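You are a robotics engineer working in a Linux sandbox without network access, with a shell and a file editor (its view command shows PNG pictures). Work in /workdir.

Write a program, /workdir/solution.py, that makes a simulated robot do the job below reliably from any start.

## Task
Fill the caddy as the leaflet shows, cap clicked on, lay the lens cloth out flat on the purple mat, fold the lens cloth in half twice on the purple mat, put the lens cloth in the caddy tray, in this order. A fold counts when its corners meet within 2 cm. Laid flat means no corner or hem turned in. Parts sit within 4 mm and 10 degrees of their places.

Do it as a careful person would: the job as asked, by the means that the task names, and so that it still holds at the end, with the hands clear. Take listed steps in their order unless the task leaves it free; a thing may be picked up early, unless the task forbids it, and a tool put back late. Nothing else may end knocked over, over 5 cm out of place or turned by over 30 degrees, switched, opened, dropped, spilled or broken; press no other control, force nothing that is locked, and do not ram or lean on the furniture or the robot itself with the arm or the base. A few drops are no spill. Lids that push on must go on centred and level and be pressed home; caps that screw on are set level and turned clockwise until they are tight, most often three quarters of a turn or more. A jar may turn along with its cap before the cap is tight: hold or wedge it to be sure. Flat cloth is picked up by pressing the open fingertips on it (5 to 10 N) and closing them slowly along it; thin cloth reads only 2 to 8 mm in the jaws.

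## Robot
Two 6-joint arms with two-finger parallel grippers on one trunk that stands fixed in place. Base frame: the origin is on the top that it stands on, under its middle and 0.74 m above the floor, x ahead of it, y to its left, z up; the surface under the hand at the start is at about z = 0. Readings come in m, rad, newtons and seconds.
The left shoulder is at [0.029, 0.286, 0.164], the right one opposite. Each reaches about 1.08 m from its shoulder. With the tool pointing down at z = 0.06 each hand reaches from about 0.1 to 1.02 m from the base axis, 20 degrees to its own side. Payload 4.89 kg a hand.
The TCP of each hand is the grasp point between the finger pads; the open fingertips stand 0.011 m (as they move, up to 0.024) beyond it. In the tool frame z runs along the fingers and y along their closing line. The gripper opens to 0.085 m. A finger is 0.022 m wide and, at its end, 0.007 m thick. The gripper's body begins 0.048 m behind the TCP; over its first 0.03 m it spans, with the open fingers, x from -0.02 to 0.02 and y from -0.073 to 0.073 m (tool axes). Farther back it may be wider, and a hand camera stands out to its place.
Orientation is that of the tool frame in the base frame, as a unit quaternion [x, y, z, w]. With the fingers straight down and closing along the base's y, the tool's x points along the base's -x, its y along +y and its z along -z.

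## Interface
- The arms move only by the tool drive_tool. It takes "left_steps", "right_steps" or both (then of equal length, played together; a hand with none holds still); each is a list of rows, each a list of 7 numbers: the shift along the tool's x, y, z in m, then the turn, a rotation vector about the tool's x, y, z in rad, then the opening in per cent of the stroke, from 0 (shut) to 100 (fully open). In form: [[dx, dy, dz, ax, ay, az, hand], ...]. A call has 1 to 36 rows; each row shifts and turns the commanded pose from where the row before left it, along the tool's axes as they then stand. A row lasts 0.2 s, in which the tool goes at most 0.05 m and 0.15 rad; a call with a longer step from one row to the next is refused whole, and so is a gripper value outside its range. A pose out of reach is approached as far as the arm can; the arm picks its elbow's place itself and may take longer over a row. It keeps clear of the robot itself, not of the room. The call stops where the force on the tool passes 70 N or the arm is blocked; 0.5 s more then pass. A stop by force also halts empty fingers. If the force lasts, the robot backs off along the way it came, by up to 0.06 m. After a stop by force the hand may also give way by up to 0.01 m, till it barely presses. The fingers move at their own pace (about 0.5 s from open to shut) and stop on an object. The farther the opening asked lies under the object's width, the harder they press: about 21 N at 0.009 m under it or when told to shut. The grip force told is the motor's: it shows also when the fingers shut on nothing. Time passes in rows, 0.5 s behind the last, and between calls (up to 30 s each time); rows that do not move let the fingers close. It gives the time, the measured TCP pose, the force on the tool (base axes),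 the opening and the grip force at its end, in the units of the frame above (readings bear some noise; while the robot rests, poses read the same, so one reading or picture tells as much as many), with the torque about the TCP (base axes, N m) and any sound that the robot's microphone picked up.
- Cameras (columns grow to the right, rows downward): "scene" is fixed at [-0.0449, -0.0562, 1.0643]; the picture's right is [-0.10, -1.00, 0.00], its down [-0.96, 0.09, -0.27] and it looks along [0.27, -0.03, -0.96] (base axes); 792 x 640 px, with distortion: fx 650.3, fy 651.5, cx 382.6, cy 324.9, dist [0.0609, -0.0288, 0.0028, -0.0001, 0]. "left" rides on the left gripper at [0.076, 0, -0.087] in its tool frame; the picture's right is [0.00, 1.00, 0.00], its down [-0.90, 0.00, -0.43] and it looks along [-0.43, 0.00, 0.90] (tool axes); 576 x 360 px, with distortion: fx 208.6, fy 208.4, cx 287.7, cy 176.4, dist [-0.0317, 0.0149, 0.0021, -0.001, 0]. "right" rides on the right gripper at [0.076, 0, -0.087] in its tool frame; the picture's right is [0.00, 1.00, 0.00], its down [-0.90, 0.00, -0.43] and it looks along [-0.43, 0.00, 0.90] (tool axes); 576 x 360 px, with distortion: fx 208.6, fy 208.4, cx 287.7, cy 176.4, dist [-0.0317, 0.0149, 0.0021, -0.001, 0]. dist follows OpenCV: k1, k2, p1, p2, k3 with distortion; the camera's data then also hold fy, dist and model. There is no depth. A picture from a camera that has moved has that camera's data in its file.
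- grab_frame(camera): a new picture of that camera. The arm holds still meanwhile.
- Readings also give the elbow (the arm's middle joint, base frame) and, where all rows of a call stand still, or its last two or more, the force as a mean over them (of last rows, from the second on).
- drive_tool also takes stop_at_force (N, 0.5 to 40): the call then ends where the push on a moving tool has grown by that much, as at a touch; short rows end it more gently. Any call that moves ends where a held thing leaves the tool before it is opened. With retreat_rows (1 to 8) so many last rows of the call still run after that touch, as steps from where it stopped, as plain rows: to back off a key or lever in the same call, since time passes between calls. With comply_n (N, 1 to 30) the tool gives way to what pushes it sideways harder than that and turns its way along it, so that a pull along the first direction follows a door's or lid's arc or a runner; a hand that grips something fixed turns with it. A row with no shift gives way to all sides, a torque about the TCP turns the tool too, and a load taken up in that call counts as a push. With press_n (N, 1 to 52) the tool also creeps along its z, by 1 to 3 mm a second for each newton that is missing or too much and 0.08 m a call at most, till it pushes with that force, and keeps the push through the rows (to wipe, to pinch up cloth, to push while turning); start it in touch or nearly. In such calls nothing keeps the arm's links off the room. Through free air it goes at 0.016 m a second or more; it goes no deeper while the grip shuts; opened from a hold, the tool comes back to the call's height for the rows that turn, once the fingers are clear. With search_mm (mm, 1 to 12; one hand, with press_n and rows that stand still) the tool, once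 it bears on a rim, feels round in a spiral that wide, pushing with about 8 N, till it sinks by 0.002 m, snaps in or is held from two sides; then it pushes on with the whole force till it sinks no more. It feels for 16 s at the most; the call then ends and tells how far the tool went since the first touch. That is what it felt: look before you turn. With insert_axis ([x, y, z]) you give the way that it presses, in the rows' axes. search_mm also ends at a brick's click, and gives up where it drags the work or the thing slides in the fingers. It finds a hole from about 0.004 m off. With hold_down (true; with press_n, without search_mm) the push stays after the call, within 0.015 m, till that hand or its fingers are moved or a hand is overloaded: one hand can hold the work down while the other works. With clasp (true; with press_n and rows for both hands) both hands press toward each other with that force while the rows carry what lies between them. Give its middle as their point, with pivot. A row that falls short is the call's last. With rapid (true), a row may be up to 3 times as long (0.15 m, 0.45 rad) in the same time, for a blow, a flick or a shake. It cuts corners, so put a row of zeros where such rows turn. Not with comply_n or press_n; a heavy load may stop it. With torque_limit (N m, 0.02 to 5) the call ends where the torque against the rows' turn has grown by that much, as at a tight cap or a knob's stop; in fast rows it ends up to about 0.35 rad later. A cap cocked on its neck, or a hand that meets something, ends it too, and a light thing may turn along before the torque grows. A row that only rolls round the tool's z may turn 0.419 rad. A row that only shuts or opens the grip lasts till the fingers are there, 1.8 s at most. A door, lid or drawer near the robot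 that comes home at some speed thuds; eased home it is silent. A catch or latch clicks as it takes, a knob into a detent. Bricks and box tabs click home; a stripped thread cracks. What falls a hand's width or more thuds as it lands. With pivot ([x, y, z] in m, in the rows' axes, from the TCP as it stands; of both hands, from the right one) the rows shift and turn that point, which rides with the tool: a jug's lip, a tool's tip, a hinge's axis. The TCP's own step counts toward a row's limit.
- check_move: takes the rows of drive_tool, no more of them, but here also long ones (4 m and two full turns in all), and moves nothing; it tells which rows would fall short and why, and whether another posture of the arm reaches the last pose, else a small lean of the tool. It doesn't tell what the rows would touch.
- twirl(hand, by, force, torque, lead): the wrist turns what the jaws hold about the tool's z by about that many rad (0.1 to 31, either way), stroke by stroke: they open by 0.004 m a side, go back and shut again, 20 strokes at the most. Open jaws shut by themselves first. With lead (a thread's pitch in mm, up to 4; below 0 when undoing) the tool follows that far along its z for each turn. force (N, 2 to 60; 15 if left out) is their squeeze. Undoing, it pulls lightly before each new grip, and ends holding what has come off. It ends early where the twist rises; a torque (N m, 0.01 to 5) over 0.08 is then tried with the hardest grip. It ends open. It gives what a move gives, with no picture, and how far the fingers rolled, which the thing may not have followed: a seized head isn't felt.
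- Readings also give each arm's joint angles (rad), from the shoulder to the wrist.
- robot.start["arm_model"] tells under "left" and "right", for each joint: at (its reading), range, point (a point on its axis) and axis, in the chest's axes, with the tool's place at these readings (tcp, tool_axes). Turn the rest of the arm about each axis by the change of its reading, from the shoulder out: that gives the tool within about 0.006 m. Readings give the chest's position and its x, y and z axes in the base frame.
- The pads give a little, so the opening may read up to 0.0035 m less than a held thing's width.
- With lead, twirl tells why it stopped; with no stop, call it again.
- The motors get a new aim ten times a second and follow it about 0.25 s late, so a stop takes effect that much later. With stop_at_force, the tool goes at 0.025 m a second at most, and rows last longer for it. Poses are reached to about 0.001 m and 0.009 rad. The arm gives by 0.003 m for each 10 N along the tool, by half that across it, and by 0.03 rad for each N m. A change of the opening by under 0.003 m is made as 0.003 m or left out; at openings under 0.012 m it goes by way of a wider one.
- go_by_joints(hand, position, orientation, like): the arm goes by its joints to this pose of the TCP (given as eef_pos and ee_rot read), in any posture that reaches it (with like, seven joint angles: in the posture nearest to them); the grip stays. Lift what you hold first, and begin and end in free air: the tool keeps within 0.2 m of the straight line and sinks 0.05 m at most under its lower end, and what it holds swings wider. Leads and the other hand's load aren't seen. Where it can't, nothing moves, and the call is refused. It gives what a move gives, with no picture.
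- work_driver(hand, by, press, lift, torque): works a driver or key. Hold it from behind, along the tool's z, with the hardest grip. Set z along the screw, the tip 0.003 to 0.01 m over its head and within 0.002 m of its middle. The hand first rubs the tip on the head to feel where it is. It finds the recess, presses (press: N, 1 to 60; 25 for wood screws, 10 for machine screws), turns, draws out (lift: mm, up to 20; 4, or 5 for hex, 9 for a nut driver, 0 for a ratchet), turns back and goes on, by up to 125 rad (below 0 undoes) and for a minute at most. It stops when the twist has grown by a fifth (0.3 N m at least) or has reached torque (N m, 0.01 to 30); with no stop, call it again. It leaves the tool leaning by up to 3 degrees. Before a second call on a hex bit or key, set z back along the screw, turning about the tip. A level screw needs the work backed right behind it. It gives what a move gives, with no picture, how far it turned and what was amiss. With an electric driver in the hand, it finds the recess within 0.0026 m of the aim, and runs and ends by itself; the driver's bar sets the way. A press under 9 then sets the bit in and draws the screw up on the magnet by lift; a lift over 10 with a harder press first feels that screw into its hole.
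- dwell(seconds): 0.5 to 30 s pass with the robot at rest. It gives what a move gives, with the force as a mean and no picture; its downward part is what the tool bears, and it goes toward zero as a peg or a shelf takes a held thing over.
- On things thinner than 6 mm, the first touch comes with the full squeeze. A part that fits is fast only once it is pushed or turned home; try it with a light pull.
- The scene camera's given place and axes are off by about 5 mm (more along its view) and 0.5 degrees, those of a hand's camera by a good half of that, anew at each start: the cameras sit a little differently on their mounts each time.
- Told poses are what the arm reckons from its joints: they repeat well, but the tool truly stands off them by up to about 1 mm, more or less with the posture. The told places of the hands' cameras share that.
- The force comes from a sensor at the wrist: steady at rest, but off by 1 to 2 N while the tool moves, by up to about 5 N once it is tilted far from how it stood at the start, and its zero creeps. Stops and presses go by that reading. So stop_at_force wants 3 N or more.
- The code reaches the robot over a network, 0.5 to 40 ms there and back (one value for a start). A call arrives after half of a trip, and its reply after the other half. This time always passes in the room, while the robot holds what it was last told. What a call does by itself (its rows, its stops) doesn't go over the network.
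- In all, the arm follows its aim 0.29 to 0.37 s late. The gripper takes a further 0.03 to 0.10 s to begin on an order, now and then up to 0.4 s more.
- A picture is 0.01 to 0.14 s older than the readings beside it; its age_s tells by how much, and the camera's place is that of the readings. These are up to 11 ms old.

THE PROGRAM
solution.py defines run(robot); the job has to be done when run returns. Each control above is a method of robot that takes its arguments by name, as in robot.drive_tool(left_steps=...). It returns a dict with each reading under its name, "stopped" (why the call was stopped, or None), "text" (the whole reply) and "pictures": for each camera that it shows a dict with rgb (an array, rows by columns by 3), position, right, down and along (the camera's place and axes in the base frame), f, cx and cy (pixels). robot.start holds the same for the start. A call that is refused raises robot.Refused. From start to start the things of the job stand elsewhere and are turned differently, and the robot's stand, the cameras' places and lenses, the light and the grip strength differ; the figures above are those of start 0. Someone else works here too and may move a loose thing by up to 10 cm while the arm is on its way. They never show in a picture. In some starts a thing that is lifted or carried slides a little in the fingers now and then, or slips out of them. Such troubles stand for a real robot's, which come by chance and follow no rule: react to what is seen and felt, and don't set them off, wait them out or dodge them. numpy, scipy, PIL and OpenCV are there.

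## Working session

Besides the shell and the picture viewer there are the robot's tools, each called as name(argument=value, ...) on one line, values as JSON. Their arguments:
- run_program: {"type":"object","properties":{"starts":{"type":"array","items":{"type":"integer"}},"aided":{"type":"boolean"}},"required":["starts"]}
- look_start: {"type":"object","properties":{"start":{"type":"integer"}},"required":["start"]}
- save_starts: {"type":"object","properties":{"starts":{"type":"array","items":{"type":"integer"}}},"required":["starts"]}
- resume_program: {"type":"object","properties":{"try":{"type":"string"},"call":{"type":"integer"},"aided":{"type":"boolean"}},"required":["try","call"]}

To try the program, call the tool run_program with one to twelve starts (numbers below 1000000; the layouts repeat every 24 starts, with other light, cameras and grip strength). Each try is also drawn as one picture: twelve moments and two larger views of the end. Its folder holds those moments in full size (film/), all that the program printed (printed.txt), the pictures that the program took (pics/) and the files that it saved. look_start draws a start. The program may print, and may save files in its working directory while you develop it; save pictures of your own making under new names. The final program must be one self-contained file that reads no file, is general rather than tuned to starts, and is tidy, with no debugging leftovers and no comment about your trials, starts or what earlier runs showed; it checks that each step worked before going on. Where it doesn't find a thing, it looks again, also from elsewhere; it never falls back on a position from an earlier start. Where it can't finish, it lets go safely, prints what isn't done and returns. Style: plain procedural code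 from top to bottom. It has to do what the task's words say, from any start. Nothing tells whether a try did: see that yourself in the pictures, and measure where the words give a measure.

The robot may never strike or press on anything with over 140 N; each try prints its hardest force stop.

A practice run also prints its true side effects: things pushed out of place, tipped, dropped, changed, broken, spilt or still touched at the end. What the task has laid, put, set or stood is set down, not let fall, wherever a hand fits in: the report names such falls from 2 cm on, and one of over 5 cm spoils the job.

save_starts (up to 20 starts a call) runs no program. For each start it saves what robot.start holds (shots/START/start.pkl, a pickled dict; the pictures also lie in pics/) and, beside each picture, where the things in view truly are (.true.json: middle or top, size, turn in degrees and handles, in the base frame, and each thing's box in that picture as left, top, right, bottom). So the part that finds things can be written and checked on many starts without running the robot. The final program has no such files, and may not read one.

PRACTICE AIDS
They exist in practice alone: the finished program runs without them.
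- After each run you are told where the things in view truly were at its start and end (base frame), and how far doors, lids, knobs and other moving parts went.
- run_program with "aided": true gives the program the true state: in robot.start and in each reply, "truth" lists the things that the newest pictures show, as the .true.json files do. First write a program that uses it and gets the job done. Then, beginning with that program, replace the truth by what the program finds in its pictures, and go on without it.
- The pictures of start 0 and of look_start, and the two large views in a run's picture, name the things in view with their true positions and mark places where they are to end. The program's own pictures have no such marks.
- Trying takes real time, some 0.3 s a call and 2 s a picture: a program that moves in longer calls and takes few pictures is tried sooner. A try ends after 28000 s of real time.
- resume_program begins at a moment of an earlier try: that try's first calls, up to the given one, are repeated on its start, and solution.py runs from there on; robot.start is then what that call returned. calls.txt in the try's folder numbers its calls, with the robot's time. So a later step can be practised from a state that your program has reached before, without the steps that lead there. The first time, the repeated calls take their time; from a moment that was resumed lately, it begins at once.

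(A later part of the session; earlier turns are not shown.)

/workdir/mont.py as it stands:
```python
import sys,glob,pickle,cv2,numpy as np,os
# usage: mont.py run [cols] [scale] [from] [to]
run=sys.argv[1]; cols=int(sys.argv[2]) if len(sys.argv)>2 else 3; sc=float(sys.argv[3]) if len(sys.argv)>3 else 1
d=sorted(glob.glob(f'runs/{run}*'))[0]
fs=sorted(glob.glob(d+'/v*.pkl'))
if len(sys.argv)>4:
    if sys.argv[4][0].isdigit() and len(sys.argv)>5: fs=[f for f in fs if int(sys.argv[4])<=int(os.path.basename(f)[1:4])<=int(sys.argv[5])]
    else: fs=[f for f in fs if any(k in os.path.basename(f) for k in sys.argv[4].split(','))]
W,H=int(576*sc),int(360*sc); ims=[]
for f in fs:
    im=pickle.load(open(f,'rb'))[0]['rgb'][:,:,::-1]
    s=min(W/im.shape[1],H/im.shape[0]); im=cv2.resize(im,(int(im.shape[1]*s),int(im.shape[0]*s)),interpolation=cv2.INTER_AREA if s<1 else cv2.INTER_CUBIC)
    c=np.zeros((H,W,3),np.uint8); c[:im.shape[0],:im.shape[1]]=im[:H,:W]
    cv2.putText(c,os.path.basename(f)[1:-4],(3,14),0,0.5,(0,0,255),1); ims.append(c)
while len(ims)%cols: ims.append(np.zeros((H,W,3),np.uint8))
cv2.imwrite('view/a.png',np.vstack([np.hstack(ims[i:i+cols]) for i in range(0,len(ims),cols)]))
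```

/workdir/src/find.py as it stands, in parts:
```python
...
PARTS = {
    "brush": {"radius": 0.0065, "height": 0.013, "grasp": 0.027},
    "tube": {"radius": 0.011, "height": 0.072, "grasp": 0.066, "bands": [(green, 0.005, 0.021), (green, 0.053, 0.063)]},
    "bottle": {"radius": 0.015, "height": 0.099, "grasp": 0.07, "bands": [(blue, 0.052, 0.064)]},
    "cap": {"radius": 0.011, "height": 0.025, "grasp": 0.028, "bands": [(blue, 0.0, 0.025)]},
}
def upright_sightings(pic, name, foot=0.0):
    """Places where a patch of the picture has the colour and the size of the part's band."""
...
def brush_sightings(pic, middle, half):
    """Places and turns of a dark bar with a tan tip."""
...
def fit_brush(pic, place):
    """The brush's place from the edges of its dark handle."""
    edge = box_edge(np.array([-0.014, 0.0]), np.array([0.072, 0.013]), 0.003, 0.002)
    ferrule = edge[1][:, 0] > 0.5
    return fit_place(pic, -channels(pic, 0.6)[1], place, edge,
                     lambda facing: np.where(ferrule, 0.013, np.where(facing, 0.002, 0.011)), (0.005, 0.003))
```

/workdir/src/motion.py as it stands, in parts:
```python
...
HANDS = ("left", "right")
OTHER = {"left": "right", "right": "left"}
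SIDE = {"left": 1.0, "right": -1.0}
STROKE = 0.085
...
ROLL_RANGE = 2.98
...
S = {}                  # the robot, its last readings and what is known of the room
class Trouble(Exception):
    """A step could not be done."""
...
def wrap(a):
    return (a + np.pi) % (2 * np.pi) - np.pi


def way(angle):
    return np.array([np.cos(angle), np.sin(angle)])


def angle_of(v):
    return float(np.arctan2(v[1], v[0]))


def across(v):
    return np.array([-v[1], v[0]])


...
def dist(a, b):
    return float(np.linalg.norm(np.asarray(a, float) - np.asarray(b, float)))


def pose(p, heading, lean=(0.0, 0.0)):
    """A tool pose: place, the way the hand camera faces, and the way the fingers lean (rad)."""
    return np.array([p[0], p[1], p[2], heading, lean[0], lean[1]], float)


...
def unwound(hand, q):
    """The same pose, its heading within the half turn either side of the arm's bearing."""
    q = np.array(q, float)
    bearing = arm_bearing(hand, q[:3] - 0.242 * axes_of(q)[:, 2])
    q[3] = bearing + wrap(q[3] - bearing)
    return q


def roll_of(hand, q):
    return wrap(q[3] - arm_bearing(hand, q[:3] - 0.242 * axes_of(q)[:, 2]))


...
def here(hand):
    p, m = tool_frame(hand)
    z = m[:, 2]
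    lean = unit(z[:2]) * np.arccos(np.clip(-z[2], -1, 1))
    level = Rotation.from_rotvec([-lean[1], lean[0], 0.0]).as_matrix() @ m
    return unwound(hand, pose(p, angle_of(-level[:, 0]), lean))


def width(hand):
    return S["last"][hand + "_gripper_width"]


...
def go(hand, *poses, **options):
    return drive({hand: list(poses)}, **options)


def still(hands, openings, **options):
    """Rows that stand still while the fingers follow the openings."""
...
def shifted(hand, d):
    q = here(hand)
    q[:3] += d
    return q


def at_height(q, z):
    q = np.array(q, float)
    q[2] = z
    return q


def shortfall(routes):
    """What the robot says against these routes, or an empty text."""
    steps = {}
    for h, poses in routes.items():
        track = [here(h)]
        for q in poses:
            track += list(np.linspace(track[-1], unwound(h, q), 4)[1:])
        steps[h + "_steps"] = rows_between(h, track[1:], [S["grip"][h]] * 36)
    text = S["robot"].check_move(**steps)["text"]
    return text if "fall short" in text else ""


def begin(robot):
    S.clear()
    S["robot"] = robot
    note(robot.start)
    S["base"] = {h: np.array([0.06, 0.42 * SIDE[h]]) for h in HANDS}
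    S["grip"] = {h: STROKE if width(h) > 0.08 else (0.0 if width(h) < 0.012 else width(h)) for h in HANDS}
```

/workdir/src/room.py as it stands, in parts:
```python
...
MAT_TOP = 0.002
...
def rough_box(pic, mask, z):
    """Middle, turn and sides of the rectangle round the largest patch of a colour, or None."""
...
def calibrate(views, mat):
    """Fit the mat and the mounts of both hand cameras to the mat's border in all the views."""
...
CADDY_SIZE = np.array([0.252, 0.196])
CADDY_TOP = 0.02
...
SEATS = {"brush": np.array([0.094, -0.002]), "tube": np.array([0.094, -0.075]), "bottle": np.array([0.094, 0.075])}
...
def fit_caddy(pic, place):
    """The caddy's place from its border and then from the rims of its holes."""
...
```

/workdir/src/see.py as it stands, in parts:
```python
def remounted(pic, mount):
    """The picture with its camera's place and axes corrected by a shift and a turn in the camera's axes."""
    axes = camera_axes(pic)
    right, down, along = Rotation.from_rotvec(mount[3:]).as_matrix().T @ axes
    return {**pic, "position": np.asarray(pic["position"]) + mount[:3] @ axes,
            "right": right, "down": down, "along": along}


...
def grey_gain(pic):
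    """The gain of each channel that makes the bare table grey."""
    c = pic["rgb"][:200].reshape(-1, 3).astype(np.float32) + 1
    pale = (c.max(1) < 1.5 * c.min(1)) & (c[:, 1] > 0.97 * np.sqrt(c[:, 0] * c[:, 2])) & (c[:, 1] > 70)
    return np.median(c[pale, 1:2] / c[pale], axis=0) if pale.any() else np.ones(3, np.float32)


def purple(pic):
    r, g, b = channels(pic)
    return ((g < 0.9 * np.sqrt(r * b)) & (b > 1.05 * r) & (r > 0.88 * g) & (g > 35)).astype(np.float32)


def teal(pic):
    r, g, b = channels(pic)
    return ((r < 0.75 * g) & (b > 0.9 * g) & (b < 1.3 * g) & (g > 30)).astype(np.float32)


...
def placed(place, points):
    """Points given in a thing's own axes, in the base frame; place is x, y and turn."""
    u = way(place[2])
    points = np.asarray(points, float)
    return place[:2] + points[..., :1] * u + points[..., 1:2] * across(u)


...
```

```bash
cd /workdir && cat >> src/motion.py <<'EOF'
def detour(hand, a, b):
    """Poses from a to b that pass in front of the pole and round the arm's own base."""
    a, b = unwound(hand, a), unwound(hand, b)
    for middle, radius in ((S["base"][hand], 0.3), (np.zeros(2), 0.12)):
        run = b[:2] - a[:2]
        t = (middle - a[:2]) @ run / max(run @ run, 1e-9)
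        if 0.1 < t < 0.9 and dist(a[:2] + t * run, middle) < radius - 0.01 and np.linalg.norm(run) > 0.1:
            bearings = [angle_of(q[:2] - middle) for q in (a, b)]
            via = (a + b) / 2
            via[:2] = middle + way(np.mean(bearings)) * max(radius + 0.04, np.mean([dist(q[:2], middle) for q in (a, b)]))
            via[3] += wrap((roll_of(hand, a) + roll_of(hand, b)) / 2 - roll_of(hand, via))
            return detour(hand, a, via) + detour(hand, via, b)
    return [b]


def route_to(hand, goal, height):
    """Up to the height, across, and down to the goal."""
    start = here(hand)
    first, last = at_height(start, max(start[2], height)), at_height(goal, max(goal[2], height))
    if dist(start[:2], goal[:2]) < 0.01:
        return [last, goal] if abs(wrap(start[3] - goal[3])) > 0.1 else [goal]
    return [first] * bool(first[2] > start[2] + 0.01) + detour(hand, first, last) + [goal] * bool(last[2] > goal[2])


def travel(hand, goal, height=0.15, **options):
    return go(hand, *route_to(hand, goal, height), **options)


def park(hand):
    """Swing the arm out to its own side, where it leaves the whole table to the other one."""
    goal = pose([-0.1, 0.92 * SIDE[hand], 0.42], 2.1 * SIDE[hand])
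    if dist(here(hand)[:3], goal[:3]) > 0.02:
        travel(hand, goal, 0.3, step=0.049)


def in_reach(hand, xy):
    base = S["base"][hand]
    run = np.asarray(xy[:2]) - base
    past_pole = np.clip(-base @ run / (run @ run), 0, 1)
    return (0.29 < np.linalg.norm(run) < 0.87 and dist(xy[:2], S["base"][OTHER[hand]]) > 0.15
            and np.linalg.norm(base + past_pole * run) > 0.045)


EOF
python3 - <<'EOF'
s=open('/workdir/src/motion.py').read()
s=s.replace('''        for q in poses:
            track += list(np.linspace(track[-1], unwound(h, q), 4)[1:])
''','''        for q in poses:
            track += list(np.linspace(track[-1], unwound(h, q), 1 + min(3, 36 // len(poses)))[1:])
''')
s=s.replace('''    S["grip"] = {h: STROKE if''','''    S["mount"] = {h: np.zeros(6) for h in HANDS}
    S["gain"], S["parts"], S["done"] = {}, {}, []
    S["grip"] = {h: STROKE if''')
open('/workdir/src/motion.py','w').write(s)
EOF
cat >> src/room.py <<'EOF'


def raw_picture(hand):
    pic = S["robot"].grab_frame(camera=hand)["pictures"][hand]
    if hand not in S["gain"]:
        S["gain"][hand] = grey_gain(pic)
    return {**pic, "gain": S["gain"][hand]}


def look(hand):
    return remounted(raw_picture(hand), S["mount"][hand])


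def on_mat(dx, dy):
    return placed(S["mat"][:3], [dx, dy])


def find_mat():
    """Find the mat and the caddy, and calibrate both hand cameras on the mat."""
    park("left")
    for x, y in ((0.36, -0.12), (0.4, -0.4), (0.36, 0.15), (0.46, -0.2)):
        travel("right", pose([x, y, 0.4], 0.0), 0.3)
        first = raw_picture("right")
        mat = rough_box(first, purple(first), MAT_TOP)
        if mat is not None and min(mat[3:]) > 0.3:
            break
    else:
        raise Trouble("the purple mat was not found")
    S["mat"] = mat
    views = [("right", first)]
    for dx, dy, z, heading in ((0.0, -0.02, 0.28, -1.57), (0.12, -0.12, 0.12, 0.0), (0.12, 0.14, 0.12, 1.57), (0.0, 0.0, 0.28, 1.57)):
        travel("right", pose([*on_mat(dx, dy), z], heading), 0.12)
        views.append(("right", raw_picture("right")))
    if calibrate(views, mat) > 0.5:
        raise Trouble("the mat's border does not fit the pictures")
    S["views"] = views
    for _, raw in views:
        pic = remounted(raw, S["mount"]["right"])
        box = rough_box(pic, teal(pic), CADDY_TOP / 2)
        if box is not None and np.all(np.abs(box[3:] - CADDY_SIZE) < 0.025):
            S["caddy"] = fit_caddy(pic, box[:3])[0]
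            return
    raise Trouble("the caddy was not found")
EOF
cat >> src/find.py <<'EOF'


def sightings(pic, name, middle, half):
    if name == "brush":
        return brush_sightings(pic, middle, half)
    return [s for s in upright_sightings(pic, name) if np.all(np.abs(s[:2] - middle) < half)]


def agreed_place(name, pics):
    """The place at which the most pictures show the part, if at least two do."""
    seen = [sightings(pic, name, on_mat(-0.05, 0.12), (0.38, 0.34)) for pic in pics]
    best, place = 1.0, None
    for guess in (s for view in seen for s in view):
        alike = [min(view, key=lambda s: dist(s[:2], guess[:2])) for view in seen if view]
        alike = [s for s in alike if dist(s[:2], guess[:2]) < 0.009]
        support = sum(min(s[-1], 1.0) for s in alike)
        if len(alike) > 1 and support > best:
            best, place = support, np.array([*np.mean([s[:2] for s in alike], axis=0), guess[2] * (name == "brush")])
    return place


def survey(names):
    """Look over the table beside the mat, from more places if need be, till the parts are found."""
    park("left")
    pics = []
    stands = [(0.17, 0.04, 1.57), (0.02, 0.04, 1.57), (-0.12, 0.1, 1.75), (-0.05, 0.2, 2.3), (0.1, 0.18, 1.0),
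              (0.1, 0.3, -1.57), (-0.1, 0.3, -1.57), (0.05, 0.1, 0.0), (0.0, 0.1, 2.9)]
    for count, (dx, dy, heading) in enumerate(stands):
        travel("right", pose([*on_mat(dx, dy), 0.25], heading, 0.4 * way(heading)), 0.2, grip=STROKE)
        pics.append(look("right"))
        if count >= 2:
            found = {name: agreed_place(name, pics) for name in names}
            S["parts"].update({name: place for name, place in found.items() if place is not None})
            if all(place is not None for place in found.values()):
                return
    raise Trouble("not found: " + ", ".join(name for name in names if found[name] is None))
EOF
cat > src/parts.py <<'EOF'
# ---------------------------------------------------------------- filling the caddy

CARRY = 0.19            # a carried part passes over all the others at this height
FLOORS = {"brush": 0.013, "tube": 0.004, "bottle": 0.004}


def jaw_opening(name):
    return 2 * PARTS[name]["radius"] + 0.018


def hand_clearance(q, opening, name):
    """The least gap between the hand at this pose and the other parts, in plan."""
    half = opening / 2
    # each block of the hand: height of its underside over the TCP, reach back and ahead, half width
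    blocks = [(-0.024, -0.012, 0.012, half + 0.012), (0.008, -0.02, 0.02, half + 0.034),
              (0.04, -0.04, 0.04, half + 0.036), (0.068, -0.1, 0.04, 0.04)]
    gap = 0.03
    for other, place in S["parts"].items():
        if other == name:
            continue
        spine = placed(place, [[s, 0.0] for s in (np.linspace(-0.045, 0.045, 7) if other == "brush" else [0.0])])
        s, t = (spine - q[:2]) @ way(q[3]), np.abs((spine - q[:2]) @ across(way(q[3])))
        for under, back, ahead, side in blocks:
            if q[2] + under < PARTS[other]["height"] + 0.003:
                out = np.c_[np.maximum(back - s, s - ahead), t - side]
                apart = np.linalg.norm(np.maximum(out, 0), axis=1) + np.minimum(out.max(1), 0)
                gap = min(gap, apart.min() - PARTS[other]["radius"])
    return gap


def grasp_pose(name, place, heading, along=0.0):
    return pose([*placed(place, [along, 0.0]), PARTS[name]["grasp"]], heading)


def viewing_pose(name, grasp):
    back = 0.0 if name == "brush" else 0.03
    return pose([*(grasp[:2] - back * way(grasp[3])), 0.14], grasp[3])


def choose_grasp(hand, name):
    """The heading and the point along the part with the most room, among those that the arm can take."""
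    place = S["parts"][name]
    if name == "brush":
        options = [(place[2] + turn, along) for turn in (0.0, np.pi) for along in (-0.01, 0.005, -0.025)]
    else:
        options = [(heading, 0.0) for heading in np.radians(np.arange(0, 360, 15))]

    def merit(option):
        q = grasp_pose(name, place, *option)
        return min(hand_clearance(q, jaw_opening(name), name), 0.015) - 0.001 * abs(roll_of(hand, q)) - 0.1 * abs(option[1] + 0.01)

    for option in sorted(options, key=merit, reverse=True):
        q = grasp_pose(name, place, *option)
        if abs(roll_of(hand, q)) < ROLL_RANGE - 0.1 and not shortfall(
                {hand: route_to(hand, viewing_pose(name, q), 0.14) + [at_height(q, 0.14), q, at_height(q, CARRY)]}):
            return option
    return None


def sight_closely(hand, name):
    """The part's place in a new picture, near where it was, or None."""
    pic, old = look(hand), S["parts"][name]
    seen = sorted(sightings(pic, name, old[:2], (0.16, 0.16)), key=lambda s: dist(s[:2], old[:2]))
    if not seen:
        return None
    if name == "brush":
        place, share = fit_brush(pic, seen[0][:3])
        return place if share > 0.5 else None
    return np.array([*np.mean([s[:2] for s in seen if dist(s[:2], seen[0][:2]) < 0.006], axis=0), 0.0])


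def holds(hand, name):
    return abs(width(hand) - 2 * PARTS[name]["radius"] + 0.001) < 0.005


def take(hand, name):
    """Pick the part up; gives the turn of the hand against the part and the point held, or None."""
    park(OTHER[hand])
    for _ in range(4):
        option = choose_grasp(hand, name)
        if option is None:
            return None
        old = S["parts"][name]
        travel(hand, viewing_pose(name, grasp_pose(name, old, *option)), 0.14, grip=STROKE)
        place = sight_closely(hand, name)
        debug_part(name, old, place)
        if place is None:
            survey([name])
            return None
        S["parts"][name] = place
        if dist(place[:2], old[:2]) < 0.008 and abs(wrap(place[2] - old[2])) < 0.15:
            break
    else:
        return None
    turn = option[0] - old[2]
    q = grasp_pose(name, place, place[2] + turn, option[1])
    log("clearance %.3f" % hand_clearance(q, jaw_opening(name), name))
    go(hand, at_height(q, 0.14), at_height(q, q[2] + 0.02), grip=jaw_opening(name))
    go(hand, q, step=0.01)
    snap(hand, "at_" + name)
    still([hand], [0.0, 0.0])
    say("shut")
    if holds(hand, name):
        go(hand, at_height(q, q[2] + 0.02), at_height(q, CARRY))
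        if holds(hand, name):
            return turn, option[1]
    go(hand, here(hand), at_height(q, CARRY), grip=jaw_opening(name))
    return None


def let_go(hand, name):
    still([hand], [jaw_opening(name)] * 2)
    go(hand, shifted(hand, [0, 0, 0.02]), at_height(here(hand), CARRY))


def hand_over(name):
    """The left hand brings a part to the mat, where the right one reaches it."""
    grasp = take("left", name)
    if grasp is not None:
        place = np.array([*on_mat(0.03, 0.1), -grasp[0] - np.pi / 2])
        q = grasp_pose(name, place, -np.pi / 2, grasp[1])
        travel("left", at_height(q, q[2] + 0.012), CARRY)
        go("left", q, step=0.004, stop_at_force=3.0)
        let_go("left", name)
        S["parts"][name] = place


def check_caddy(pic):
    place, share = fit_caddy(pic, S["caddy"])
    log("caddy", np.round(place, 4), share)
    if share > 0.25:
        S["caddy"] = place
    return share > 0.25


def seat(name, grasp):
    """Bring the held part over its seat and set it in."""
    heading = S["caddy"][2] + (grasp[0] - np.pi / 2 if name == "brush" else 0.0)
    travel("right", pose([*placed(S["caddy"], [0.13, 0.0]), 0.16], S["caddy"][2]), CARRY)
    check_caddy(look("right"))
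    spot = placed(S["caddy"], SEATS["bottle" if name == "cap" else name] - [0.0, grasp[1]])
    if name == "cap":
        q = pose([*spot, 0.004 + 0.099 + PARTS[name]["grasp"]], heading)
        say("hover", travel("right", at_height(q, q[2] + 0.006), 0.15))
        snap("right", "hover")
        say("down", r := go("right", at_height(q, q[2] - 0.03), step=0.004, stop_at_force=6.0))
        log(r["text"])
        say("press", r := still(["right"], [0.0] * 8, press_n=30))
        log(r["text"])
    else:
        q = pose([*spot, FLOORS[name] + PARTS[name]["grasp"]], heading)
        say("hover", travel("right", at_height(q, CADDY_TOP + PARTS[name]["grasp"] + 0.005), 0.15))
        snap("right", "hover")
        say("down", r := go("right", at_height(q, q[2] - 0.004), step=0.004, stop_at_force=4.0))
        if name != "brush" and here("right")[2] > q[2] + 0.008:
            say("search", r := still(["right"], [0.0] * 3, press_n=10, search_mm=4))
            log(r["text"])
    let_go("right", name)
    snap("right", "after_" + name)
    del S["parts"][name]


def fill_caddy():
    survey(list(PARTS))
    say("surveyed")
    for name in PARTS:
        for attempt in range(5):
            if not in_reach("right", S["parts"][name]):
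                hand_over(name)
                continue
            grasp = take("right", name)
            if grasp is not None:
                seat(name, grasp)
                break
EOF
cat > src/dbg.py <<'EOF'
import time as _time, pickle as _pickle
_T0 = _time.time()
_N = {'brush': 'dust brush', 'tube': 'swab tube', 'bottle': 'mist bottle', 'cap': 'mist bottle cap'}
_TR = {}
def log(*a):
    with open("log.txt", "a") as f: print(*a, file=f)
def T(name):
    return _TR.get(_N.get(name, name))
def keep(p, cam, tag, truth=None):
    S["n"] = S.get("n", 0) + 1
    _pickle.dump(({**p, "gain": S["gain"].get(cam, np.ones(3, np.float32)), "mount": S["mount"].get(cam)}, truth, {k: v for k, v in S["last"].items() if k not in ("pictures", "truth", "text", "arm_model")}), open("v%03d_%s_%s.pkl" % (S["n"], cam, tag or ""), "wb"))
def snap(cam, tag=None):
    S["tag"] = tag
    return look(cam) if cam != "scene" else S["robot"].grab_frame(camera=cam)["pictures"][cam]
class _Robot:
    def __init__(self, robot):
        self.r = robot; self.start = robot.start; self.Refused = robot.Refused; self.calls = 0
        for t in robot.start.get("truth", []): _TR[t["name"]] = t
    def __getattr__(self, name):
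        def call(**k):
            r = getattr(self.r, name)(**k); self.calls += 1
            for t in r.get("truth", []): _TR[t["name"]] = t
            if name == "grab_frame":
                p = r["pictures"][k["camera"]]
                if k["camera"] not in S["gain"] and k["camera"] != "scene": S["gain"][k["camera"]] = grey_gain(p)
                keep(p, k["camera"], S.pop("tag", None) or __import__("sys")._getframe(3).f_code.co_name, r.get("truth"))
            elif name == "check_move":
                if "fall short" in r["text"]: log("  check:", r["text"][:150].replace("\n", " "))
            else:
                snd = [l for l in r["text"].split("\n") if "sound" in l.lower() or "heard" in l.lower()]
                if snd or (r.get("stopped") and "stop_at_force" not in k): log("  #%d t=%.0f STOP" % (self.calls, r["time_s"]), str(r.get("stopped"))[:160], snd)
            return r
        return call
def say(tag, r=None):
    c = T("lens cloth") if S.get("cloth_log") else None
    f = lambda v: " ".join("%.0f" % (1000 * x) for x in v)
    log("[%s] #%d t=%.0f/%.0f" % (tag, S["robot"].calls, S["last"]["time_s"], _time.time() - _T0), " | ".join("%s %s h%.1f w%.1f" % (h[0], f(here(h)[:3]), here(h)[3], 1000 * width(h)) for h in HANDS if abs(here(h)[1]) < 0.85), ((r or {}).get("stopped") or "")[:70],
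        ("C " + ", ".join(f(k) for k in c["own_corners"]) + " open %.2f top %.0f" % (c["lies_open"], 1000 * c["top_z"])) if c else "")
def debug_part(name, old, place):
    t = T(name)
    if t is None or place is None: return log("part", name, old, place)
    h = [k for k in HANDS if abs(here(k)[1]) < 0.85][0]
    u = way(here(h)[3]); e = place[:2] - t["centre"][:2]
    log("part", name, "survey err", np.round(1000 * (old[:2] - t["centre"][:2]), 1), "close err along %.1f across %.1f" % (1000 * e @ u, 1000 * e @ across(u)), "yaw %.1f" % (np.degrees(place[2]) - t["yaw"]) if name == "brush" else "")


EOF
cat > src/exp.py <<'EOF'
def run(robot):
    begin(_Robot(robot))
    try:
        find_mat(); say("mat"); log(np.round(S["mat"], 4), np.round(1000 * S["mount"]["right"], 1))
        fill_caddy()
    except Trouble as e:
        print("TROUBLE", e)
    say("end")
EOF
cat > build.sh <<'EOF'
#!/bin/bash
cd /workdir/src; for f in motion cam see room find parts cloth dbg exp; do [ -f $f.py ] && { cat $f.py; echo; }; done > ../solution.py; cd ..; python3 -m py_compile solution.py
EOF
chmod +x build.sh; ./build.sh
```

```text
(no output)
```

run_program(starts=[0,2,4,13,22,9], aided=true)

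```text
start 0: the program ran to its end; ended at 146 s after 84 calls; force stops 0; side effects: none; picture: runs/013_start0/film.png
truly, at the start (base frame, m): dust brush middle [0.181, 0.175, 0.007], turned -47.0 degrees; swab tube middle [0.405, 0.244, 0.036], turned -176.0 degrees; mist bottle middle [0.513, 0.146, 0.05], turned 71.0 degrees; mist bottle cap middle [0.371, 0.2, 0.013], turned 46.0 degrees; lens cloth middle [0.011, 0.238, 0.018], its own corners [[0.106, 0.191, 0.001], [0.103, 0.261, 0.008], [-0.064, 0.255, 0.001], [-0.033, 0.135, 0.001]], 28% lying open; purple mat top [0.33, -0.04, 0.002], turned -90.0 degrees; caddy tray top [0.272, -0.332, 0.004], turned -90.0 degrees; leaflet middle [0.592, -0.363, 0.133], turned -90.0 degrees; cleaning caddy middle [0.3, -0.332, 0.01], turned -90.0 degrees; thumb nut middle [0.435, 0.44, 0.009], turned -90.0 degrees; top pad middle [0.37, 0.415, 0.006], turned -90.0 degrees
truly, at the end (base frame, m): dust brush middle [0.396, -0.334, 0.022], turned -90.0 degrees; swab tube middle [0.395, -0.408, 0.04], turned 153.0 degrees; mist bottle middle [0.397, -0.259, 0.054], turned 26.0 degrees; mist bottle cap middle [0.397, -0.259, 0.094], turned 2.0 degrees; lens cloth middle [0.011, 0.238, 0.018], its own corners [[0.106, 0.191, 0.001], [0.103, 0.261, 0.008], [-0.064, 0.255, 0.001], [-0.033, 0.135, 0.001]], 28% lying open; purple mat top [0.33, -0.04, 0.002], turned -90.0 degrees; caddy tray top [0.273, -0.333, 0.004], turned -90.0 degrees; cleaning caddy middle [0.301, -0.333, 0.01], turned -90.0 degrees; leaflet middle [0.592, -0.363, 0.133], turned -90.0 degrees

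start 2: the program ran to its end; ended at 193 s after 29 calls; force stops 0; side effects: none; picture: runs/013_start2/film.png
truly, at the start (base frame, m): dust brush middle [0.478, 0.125, 0.007], turned -103.0 degrees; swab tube middle [0.363, 0.123, 0.036], turned -16.0 degrees; mist bottle middle [0.304, 0.132, 0.05], turned -145.0 degrees; lens cloth middle [0.107, 0.122, 0.018], its own corners [[0.199, 0.079, 0.02], [0.19, 0.163, 0.011], [0.039, 0.117, 0.001], [0.062, 0.02, 0.001]], 25% lying open; purple mat top [0.38, -0.09, 0.002], turned -90.0 degrees; caddy tray top [0.322, -0.382, 0.004], turned -90.0 degrees; leaflet middle [0.647, -0.423, 0.133], turned -89.0 degrees; cleaning caddy middle [0.35, -0.382, 0.01], turned -90.0 degrees; thumb nut middle [0.485, 0.39, 0.009], turned -90.0 degrees; top pad middle [0.42, 0.365, 0.006], turned -90.0 degrees; thumb nut middle [0.485, 0.442, 0.009], turned -90.0 degrees
truly, at the end (base frame, m): dust brush middle [0.478, 0.125, 0.007], turned -103.0 degrees; swab tube middle [0.363, 0.123, 0.036], turned -16.0 degrees; mist bottle middle [0.304, 0.132, 0.05], turned -145.0 degrees; mist bottle cap middle [0.121, 0.098, 0.013], turned -102.0 degrees; lens cloth middle [0.107, 0.122, 0.018], its own corners [[0.199, 0.079, 0.02], [0.19, 0.163, 0.011], [0.039, 0.117, 0.001], [0.062, 0.02, 0.001]], 25% lying open; purple mat top [0.38, -0.09, 0.002], turned -90.0 degrees; caddy tray top [0.322, -0.382, 0.004], turned -90.0 degrees; top pad middle [0.42, 0.365, 0.006], turned -90.0 degrees; pressure plate middle [0.295, 0.38, 0.02], turned -90.0 degrees
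TROUBLE not found: cap

start 4: the program ran to its end; ended at 195 s after 88 calls; force stops 0; side effects: none; picture: runs/013_start4/film.png
truly, at the start (base frame, m): dust brush middle [0.309, 0.276, 0.007], turned -20.0 degrees; swab tube middle [0.421, 0.169, 0.036], turned 30.0 degrees; mist bottle middle [0.323, 0.207, 0.05], turned 117.0 degrees; mist bottle cap middle [0.106, 0.075, 0.013], turned 49.0 degrees; lens cloth middle [0.071, 0.216, 0.016], its own corners [[0.171, 0.173, 0.001], [0.157, 0.248, 0.02], [0.004, 0.217, 0.001], [0.045, 0.117, 0.001]], 27% lying open; purple mat top [0.33, -0.04, 0.002], turned -90.0 degrees; caddy tray top [0.272, -0.332, 0.004], turned -90.0 degrees; leaflet middle [0.586, -0.383, 0.133], turned -92.0 degrees; thumb nut middle [0.435, 0.44, 0.009], turned -90.0 degrees; cleaning caddy middle [0.3, -0.332, 0.01], turned -90.0 degrees; top pad middle [0.37, 0.415, 0.006], turned -90.0 degrees; thumb nut middle [0.435, 0.492, 0.009], turned -90.0 degrees; leaflet middle [0.587, 0.63, 0.133], turned -90.0 degrees; thumb nut middle [0.435, 0.544, 0.009], turned -90.0 degrees
truly, at the end (base frame, m): dust brush middle [0.396, -0.337, 0.022], turned -90.0 degrees; swab tube middle [0.395, -0.407, 0.04], turned -4.0 degrees; mist bottle middle [0.397, -0.258, 0.054], turned 57.0 degrees; mist bottle cap middle [0.396, -0.258, 0.095], turned -36.0 degrees; lens cloth middle [0.071, 0.216, 0.016], its own corners [[0.171, 0.173, 0.001], [0.157, 0.248, 0.02], [0.004, 0.217, 0.001], [0.045, 0.117, 0.001]], 27% lying open; purple mat top [0.33, -0.04, 0.002], turned -90.0 degrees; caddy tray top [0.273, -0.332, 0.004], turned -90.0 degrees; cleaning caddy middle [0.301, -0.332, 0.01], turned -90.0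 degrees; leaflet middle [0.586, -0.383, 0.133], turned -92.0 degrees

start 13: the program ran to its end; ended at 175 s after 98 calls; force stops 0; side effects: none; picture: runs/013_start13/film.png
truly, at the start (base frame, m): dust brush middle [0.601, 0.299, 0.007], turned 33.0 degrees; swab tube middle [0.399, 0.284, 0.036], turned 16.0 degrees; mist bottle middle [0.251, 0.243, 0.05], turned 100.0 degrees; mist bottle cap middle [0.323, 0.232, 0.013], turned 168.0 degrees; lens cloth middle [0.09, 0.184, 0.017], its own corners [[0.184, 0.16, 0.006], [0.163, 0.239, 0.011], [0.002, 0.163, 0.001], [0.094, 0.082, 0.001]], 26% lying open; purple mat top [0.38, 0.01, 0.002], turned -90.0 degrees; caddy tray top [0.322, -0.282, 0.004], turned -90.0 degrees; leaflet middle [0.645, -0.35, 0.133], turned -90.0 degrees; thumb nut middle [0.485, 0.49, 0.009], turned -90.0 degrees; cleaning caddy middle [0.35, -0.282, 0.01], turned -90.0 degrees; thumb nut middle [0.485, 0.542, 0.009], turned -90.0 degrees; top pad middle [0.42, 0.465, 0.006], turned -90.0 degrees; leaflet middle [0.637, 0.68, 0.133], turned -90.0 degrees; thumb nut middle [0.485, 0.594, 0.009], turned -90.0 degrees; new screen middle [0.42, 0.608, 0.01], turned -90.0 degrees; thumb nut middle [0.485, 0.646, 0.009], turned -90.0 degrees
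truly, at the end (base frame, m): dust brush middle [0.444, -0.284, 0.022], turned -90.0 degrees; swab tube middle [0.445, -0.358, 0.04], turned -44.0 degrees; mist bottle middle [0.445, -0.206, 0.054], turned 40.0 degrees; mist bottle cap middle [0.445, -0.207, 0.095], turned 116.0 degrees; lens cloth middle [0.09, 0.184, 0.017], its own corners [[0.184, 0.16, 0.006], [0.163, 0.239, 0.011], [0.002, 0.163, 0.001], [0.094, 0.082, 0.001]], 26% lying open; purple mat top [0.38, 0.01, 0.002], turned -90.0 degrees; caddy tray top [0.322, -0.282, 0.004], turned -90.0 degrees; cleaning caddy middle [0.35, -0.282, 0.01], turned -90.0 degrees; leaflet middle [0.645, -0.35, 0.133], turned -90.0 degrees

start 22: the program ran to its end; ended at 142 s after 84 calls; force stops 0; side effects: none; picture: runs/013_start22/film.png
truly, at the start (base frame, m): dust brush middle [0.579, 0.037, 0.007], turned 24.0 degrees; swab tube middle [0.263, 0.242, 0.036], turned -68.0 degrees; mist bottle middle [0.355, 0.227, 0.05], turned -18.0 degrees; mist bottle cap middle [0.301, 0.172, 0.013], turned -91.0 degrees; lens cloth middle [-0.017, 0.222, 0.019], its own corners [[0.069, 0.181, 0.011], [0.06, 0.261, 0.013], [-0.069, 0.207, 0.001], [-0.043, 0.114, 0.001]], 23% lying open; purple mat top [0.33, -0.04, 0.002], turned -90.0 degrees; caddy tray top [0.272, -0.332, 0.004], turned -90.0 degrees; leaflet middle [0.595, -0.4, 0.133], turned -90.0 degrees; cleaning caddy middle [0.3, -0.332, 0.01], turned -90.0 degrees; thumb nut middle [0.435, 0.44, 0.009], turned -90.0 degrees; leaflet middle [0.587, 0.63, 0.133], turned -90.0 degrees; thumb nut middle [0.435, 0.492, 0.009], turned -90.0 degrees; top pad middle [0.37, 0.415, 0.006], turned -90.0 degrees
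truly, at the end (base frame, m): dust brush middle [0.392, -0.332, 0.023], turned -89.0 degrees; swab tube middle [0.392, -0.409, 0.04], turned -128.0 degrees; mist bottle middle [0.393, -0.259, 0.054], turned -78.0 degrees; mist bottle cap middle [0.393, -0.259, 0.094], turned -149.0 degrees; lens cloth middle [-0.017, 0.222, 0.019], its own corners [[0.069, 0.181, 0.011], [0.06, 0.261, 0.013], [-0.069, 0.207, 0.001], [-0.043, 0.114, 0.001]], 23% lying open; purple mat top [0.33, -0.04, 0.002], turned -90.0 degrees; caddy tray top [0.27, -0.333, 0.004], turned -90.0 degrees; cleaning caddy middle [0.298, -0.334, 0.01], turned -90.0 degrees; leaflet middle [0.595, -0.4, 0.133], turned -90.0 degrees

start 9: the program ran to its end; ended at 139 s after 84 calls; force stops 0; side effects: none; picture: runs/013_start9/film.png
truly, at the start (base frame, m): dust brush middle [0.32, 0.191, 0.007], turned -134.0 degrees; swab tube middle [0.441, 0.166, 0.036], turned 24.0 degrees; mist bottle middle [0.535, 0.232, 0.05], turned -176.0 degrees; mist bottle cap middle [0.071, 0.152, 0.013], turned -24.0 degrees; lens cloth middle [0.031, 0.221, 0.018], its own corners [[0.107, 0.161, 0.018], [0.112, 0.244, 0.013], [-0.046, 0.241, 0.001], [-0.029, 0.13, 0.001]], 24% lying open; purple mat top [0.33, -0.04, 0.002], turned -90.0 degrees; caddy tray top [0.272, -0.332, 0.004], turned -90.0 degrees; leaflet middle [0.594, -0.387, 0.133], turned -92.0 degrees; thumb nut middle [0.435, 0.44, 0.009], turned -90.0 degrees; cleaning caddy middle [0.3, -0.332, 0.01], turned -90.0 degrees; top pad middle [0.37, 0.415, 0.006], turned -90.0 degrees; thumb nut middle [0.435, 0.492, 0.009], turned -90.0 degrees; leaflet middle [0.587, 0.63, 0.133], turned -90.0 degrees; thumb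 nut middle [0.435, 0.544, 0.009], turned -90.0 degrees
truly, at the end (base frame, m): dust brush middle [0.392, -0.333, 0.022], turned -91.0 degrees; swab tube middle [0.391, -0.407, 0.04], turned -21.0 degrees; mist bottle middle [0.395, -0.257, 0.054], turned 138.0 degrees; mist bottle cap middle [0.395, -0.257, 0.094], turned -102.0 degrees; lens cloth middle [0.031, 0.221, 0.018], its own corners [[0.107, 0.161, 0.018], [0.112, 0.244, 0.013], [-0.046, 0.241, 0.001], [-0.029, 0.13, 0.001]], 24% lying open; purple mat top [0.33, -0.04, 0.002], turned -90.0 degrees; caddy tray top [0.271, -0.33, 0.004], turned -91.0 degrees; cleaning caddy middle [0.299, -0.331, 0.01], turned -91.0 degrees; leaflet middle [0.594, -0.387, 0.133], turned -92.0 degrees
```

```bash
cd /workdir; cut -c1-260 runs/013_start0/log.txt | head -90; grep -h "^part\|clearance\|STOP\|check" runs/013_start{4,9,13,22}/log.txt | cut -c1-200; tail -3 runs/013_start2/log.txt
```

```text
[mat] #11 t=20/32 r 328 -41 279 h1.6 w85.1  
[ 0.3297 -0.0402 -0.0016  0.3373  0.3609] [-1.   1.2 -2.8 -2.7 -1.6  4. ]
[surveyed] #17 t=25/82 r 210 60 250 h1.8 w85.1  
part brush survey err [-1.1  0.9] close err along -1.3 across 0.3 yaw 359.4
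clearance 0.030
[shut] #24 t=47/107 r 175 181 27 h2.3 w13.1  
caddy [ 0.2996 -0.3323  0.0006] 0.9326923076923077
[hover] #28 t=56/122 r 393 -324 52 h1.6 w13.1  
[down] #30 t=57/125 r 394 -324 45 h1.6 w13.1 stopped in row 4 (right hand): the force on the tool changed by as muc 
part tube survey err [-0.9 -1.3] close err along -2.1 across 0.7 
clearance 0.030
[shut] #40 t=68/140 r 403 243 66 h0.8 w22.4  
caddy [ 0.3001 -0.3323 -0.0024] 0.9038461538461539
[hover] #44 t=74/150 r 394 -407 92 h-0.0 w22.4  
[down] #46 t=76/153 r 394 -407 85 h-0.0 w22.4 stopped in row 4 (right hand): the force on the tool changed by as muc 
[search] #47 t=94/185 r 394 -407 67 h0.0 w22.4  
time_s: 94.0
left_eef_pos: [-0.0973, 0.9204, 0.4194]
left_ee_rot: [0.867, -0.498, 0.0, -0.001]
left_force: [-0.4, -0.7, 0.1]
left_mean force: [-0.48, -0.8, 0.34]
left_wrist_torque: [0.11, -0.07, 0.0]
left_gripper_width: 0.0851
left_finger_force: 0.0
left_joint angles: [-2.135, 0.051, 0.0, 1.333, 1.386, 1.569, -0.035]
left_elbow: [0.055, 0.442, 0.589]
right_eef_pos: [0.3937, -0.4074, 0.067]
right_ee_rot: [-0.01, 1.0, 0.0, 0.002]
right_force: [-0.1, -0.4, 8.2]
right_mean force: [-0.08, -0.66, 7.34]
right_wrist_torque: [0.1, 0.03, -0.04]
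right_gripper_width: 0.0224
right_finger_force: 20.6
right_joint angles: [-0.377, -0.18, 0.0, 2.524, 2.347, 1.569, -0.396]
right_elbow: [-0.008, -0.3859, 0.582]
right joints allow a turn about the tool's z of: [3.316, -2.618]
the right tool went since the first touch: [0.0, 0.0, -0.0027]
chest position: [-0.0001, 0.0, 0.164]
chest axes: [[1.0, 0.0, 0.0001], [0.0, 1.0, -0.0001], [-0.0001, 0.0001, 1.0]]
part bottle survey err [-2.4 -4. ] close err along -2.8 across 0.5 
clearance 0.030
[shut] #57 t=106/202 r 511 144 70 h0.8 w29.6  
caddy [ 0.301  -0.3328 -0.0066] 0.7115384615384616
[hover] #61 t=111/213 r 396 -258 95 h-0.0 w29.6  
[down] #63 t=113/216 r 396 -258 90 h-0.0 w29.6 stopped in row 4 (right hand): the force on the tool changed by as muc 
  #64 t=123 STOP stopped in row 3 (right hand): it sank and bears again, or is held from two sides; the commanded pose is now the measured one []
[search] #64 t=123/237 r 393 -258 73 h-0.0 w29.6 stopped in row 3 (right hand): it sank and bears again, or is held fro 
time_s: 122.9
left_eef_pos: [-0.0974, 0.9203, 0.4195]
left_ee_rot: [0.867, -0.498, 0.0, -0.001]
left_force: [-0.3, -0.9, 0.7]
left_mean force: [-0.23, -0.88, 0.7]
left_wrist_torque: [0.14, -0.05, 0.02]
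left_gripper_width: 0.0851
left_finger_force: 0.1
left_joint angles: [-2.135, 0.051, 0.0, 1.333, 1.386, 1.569, -0.035]
left_elbow: [0.0549, 0.4421, 0.5889]
right_eef_pos: [0.3932, -0.2579, 0.0734]
right_ee_rot: [0.005, 1.0, -0.004, -0.003]
right_force: [1.1, -0.4, 1.5]
right_mean force: [0.29, -0.79, 6.89]
right_wrist_torque: [0.05, 0.12, -0.02]
right_gripper_width: 0.0296
right_finger_force: 21.3
right_joint angles: [0.089, -0.082, 0.0, 2.417, 2.328, 1.578, 0.098]
right_elbow: [0.025, -0.4162, 0.588]
right joints allow a turn about the tool's z of: [2.967, -3.142]
the right tool went since the first touch: [-0.0028, 0.0004, -0.0162]
chest position: [-0.0001, 0.0, 0.164]
chest axes: [[1.0, 0.0, 0.0], [0.0, 1.0, 0.0], [0.0, 0.0, 1.0]]
stopped in row 3 (right hand): it sank and bears again, or is held from two sides; the commanded pose is now the measured one
part cap survey err [-0.7  1.3] close err along 0.9 across -0.0 
clearance 0.030
[shut] #74 t=132/252 r 372 201 28 h0.8 w22.8  
caddy [ 0.3009 -0.3328 -0.0092] 0.5384615384615384
[hover] #78 t=138/265 r 396 -258 137 h-0.0 w22.8  
[down] #80 t=140/269 r 396 -258 119 h-0.0 w22.8 stopped in row 7 (right hand): the force on the tool changed by as muc 
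time_s: 140.1
left_eef_pos: [-0.0975, 0.9203, 0.4195]
left_ee_rot: [0.868, -0.497, 0.0, -0.001]
left_force: [0.2, -1.3, 0.9]
left_wrist_torque: [0.17, 0.01, 0.02]
left_gripper_width: 0.0851
left_finger_force: 0.1
left_joint angles: [-2.135, 0.051, 0.0, 1.333, 1.386, 1.569, -0.035]
left_elbow: [0.0549, 0.4421, 0.589]
right_eef_pos: [0.3959, -0.2584, 0.119]
right_ee_rot: [0.004, 1.0, -0.002, 0.002]
right_force: [1.1, -0.4, -0.3]
right_wrist_torque: [0.06, 0.17, -0.03]
part brush survey err [-0.3  1.3] close err along -0.7 across 0.8 yaw 359.8
clearance 0.011
part tube survey err [-0.2 -0.7] close err along -1.6 across 0.9 
clearance 0.030
part bottle survey err [-0.4 -2.4] close err along -2.1 across 1.4 
clearance 0.030
  #68 t=170 STOP stopped in row 3 (right hand): it sank and bears again, or is held from two sides; the commanded pose is now the measured one []
part cap survey err [-1.   0.6] close err along 1.9 across 1.0 
clearance 0.030
part brush survey err [-0.8  2.5] close err along -2.0 across 1.8 yaw 359.4
clearance 0.030
part tube survey err [-2.1 -1.8] close err along -3.0 across 1.8 
clearance 0.030
part bottle survey err [-3.4 -4.7] close err along -4.9 across 1.6 
clearance 0.030
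  #64 t=115 STOP stopped in row 3 (right hand): it sank and bears again, or is held from two sides; the commanded pose is now the measured one []
part cap survey err [-5.9  5. ] close err along 1.1 across 2.3 
clearance 0.030
  #81 t=135 STOP None ['heard: snap']
part brush survey err [ 3.2 -2.8] close err along 0.6 across -1.4 yaw 0.2
clearance 0.030
part brush survey err [ 0.1 -0.2] close err along -0.7 across -2.3 yaw 360.6
clearance 0.030
part tube survey err [ 1.3 -4.2] close err along -3.4 across -1.7 
clearance 0.030
  #61 t=125 STOP stopped in row 3 (right hand): it sank and bears again, or is held from two sides; the commanded pose is now the measured one []
part bottle survey err [ 2.3 -4.9] close err along -4.1 across -2.0 
clearance 0.030
  #78 t=151 STOP stopped in row 3 (right hand): it sank and bears again, or is held from two sides; the commanded pose is now the measured one []
part cap survey err [ 1.  -0.1] close err along 0.2 across -1.7 
clearance 0.030
part brush survey err [3.3 3.2] close err along 1.5 across 0.3 yaw 0.6
clearance 0.030
part tube survey err [-0.1 -2.8] close err along -0.4 across 0.1 
clearance 0.021
  #47 t=79 STOP stopped in row 3 (right hand): it sank and bears again, or is held from two sides; the commanded pose is now the measured one []
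part bottle survey err [-0.3 -3.6] close err along -1.7 across 1.0 
clearance 0.030
part cap survey err [0.1 1.8] close err along 3.1 across 0.1 
clearance 0.030
  #81 t=138 STOP None ['heard: snap']
[mat] #11 t=20/27 r 376 -87 280 h1.6 w85.2  
[ 3.793e-01 -8.950e-02 -1.000e-04  3.344e-01  3.581e-01] [ 0.5  0.2 -3.2 -5.3 -2.2  2. ]
[end] #29 t=192/416 r 380 12 250 h2.9 w85.2  
```

```bash
cd /workdir && python3 mont.py 013_start0 4 0.75 5 28
```

```text
(no output)
```

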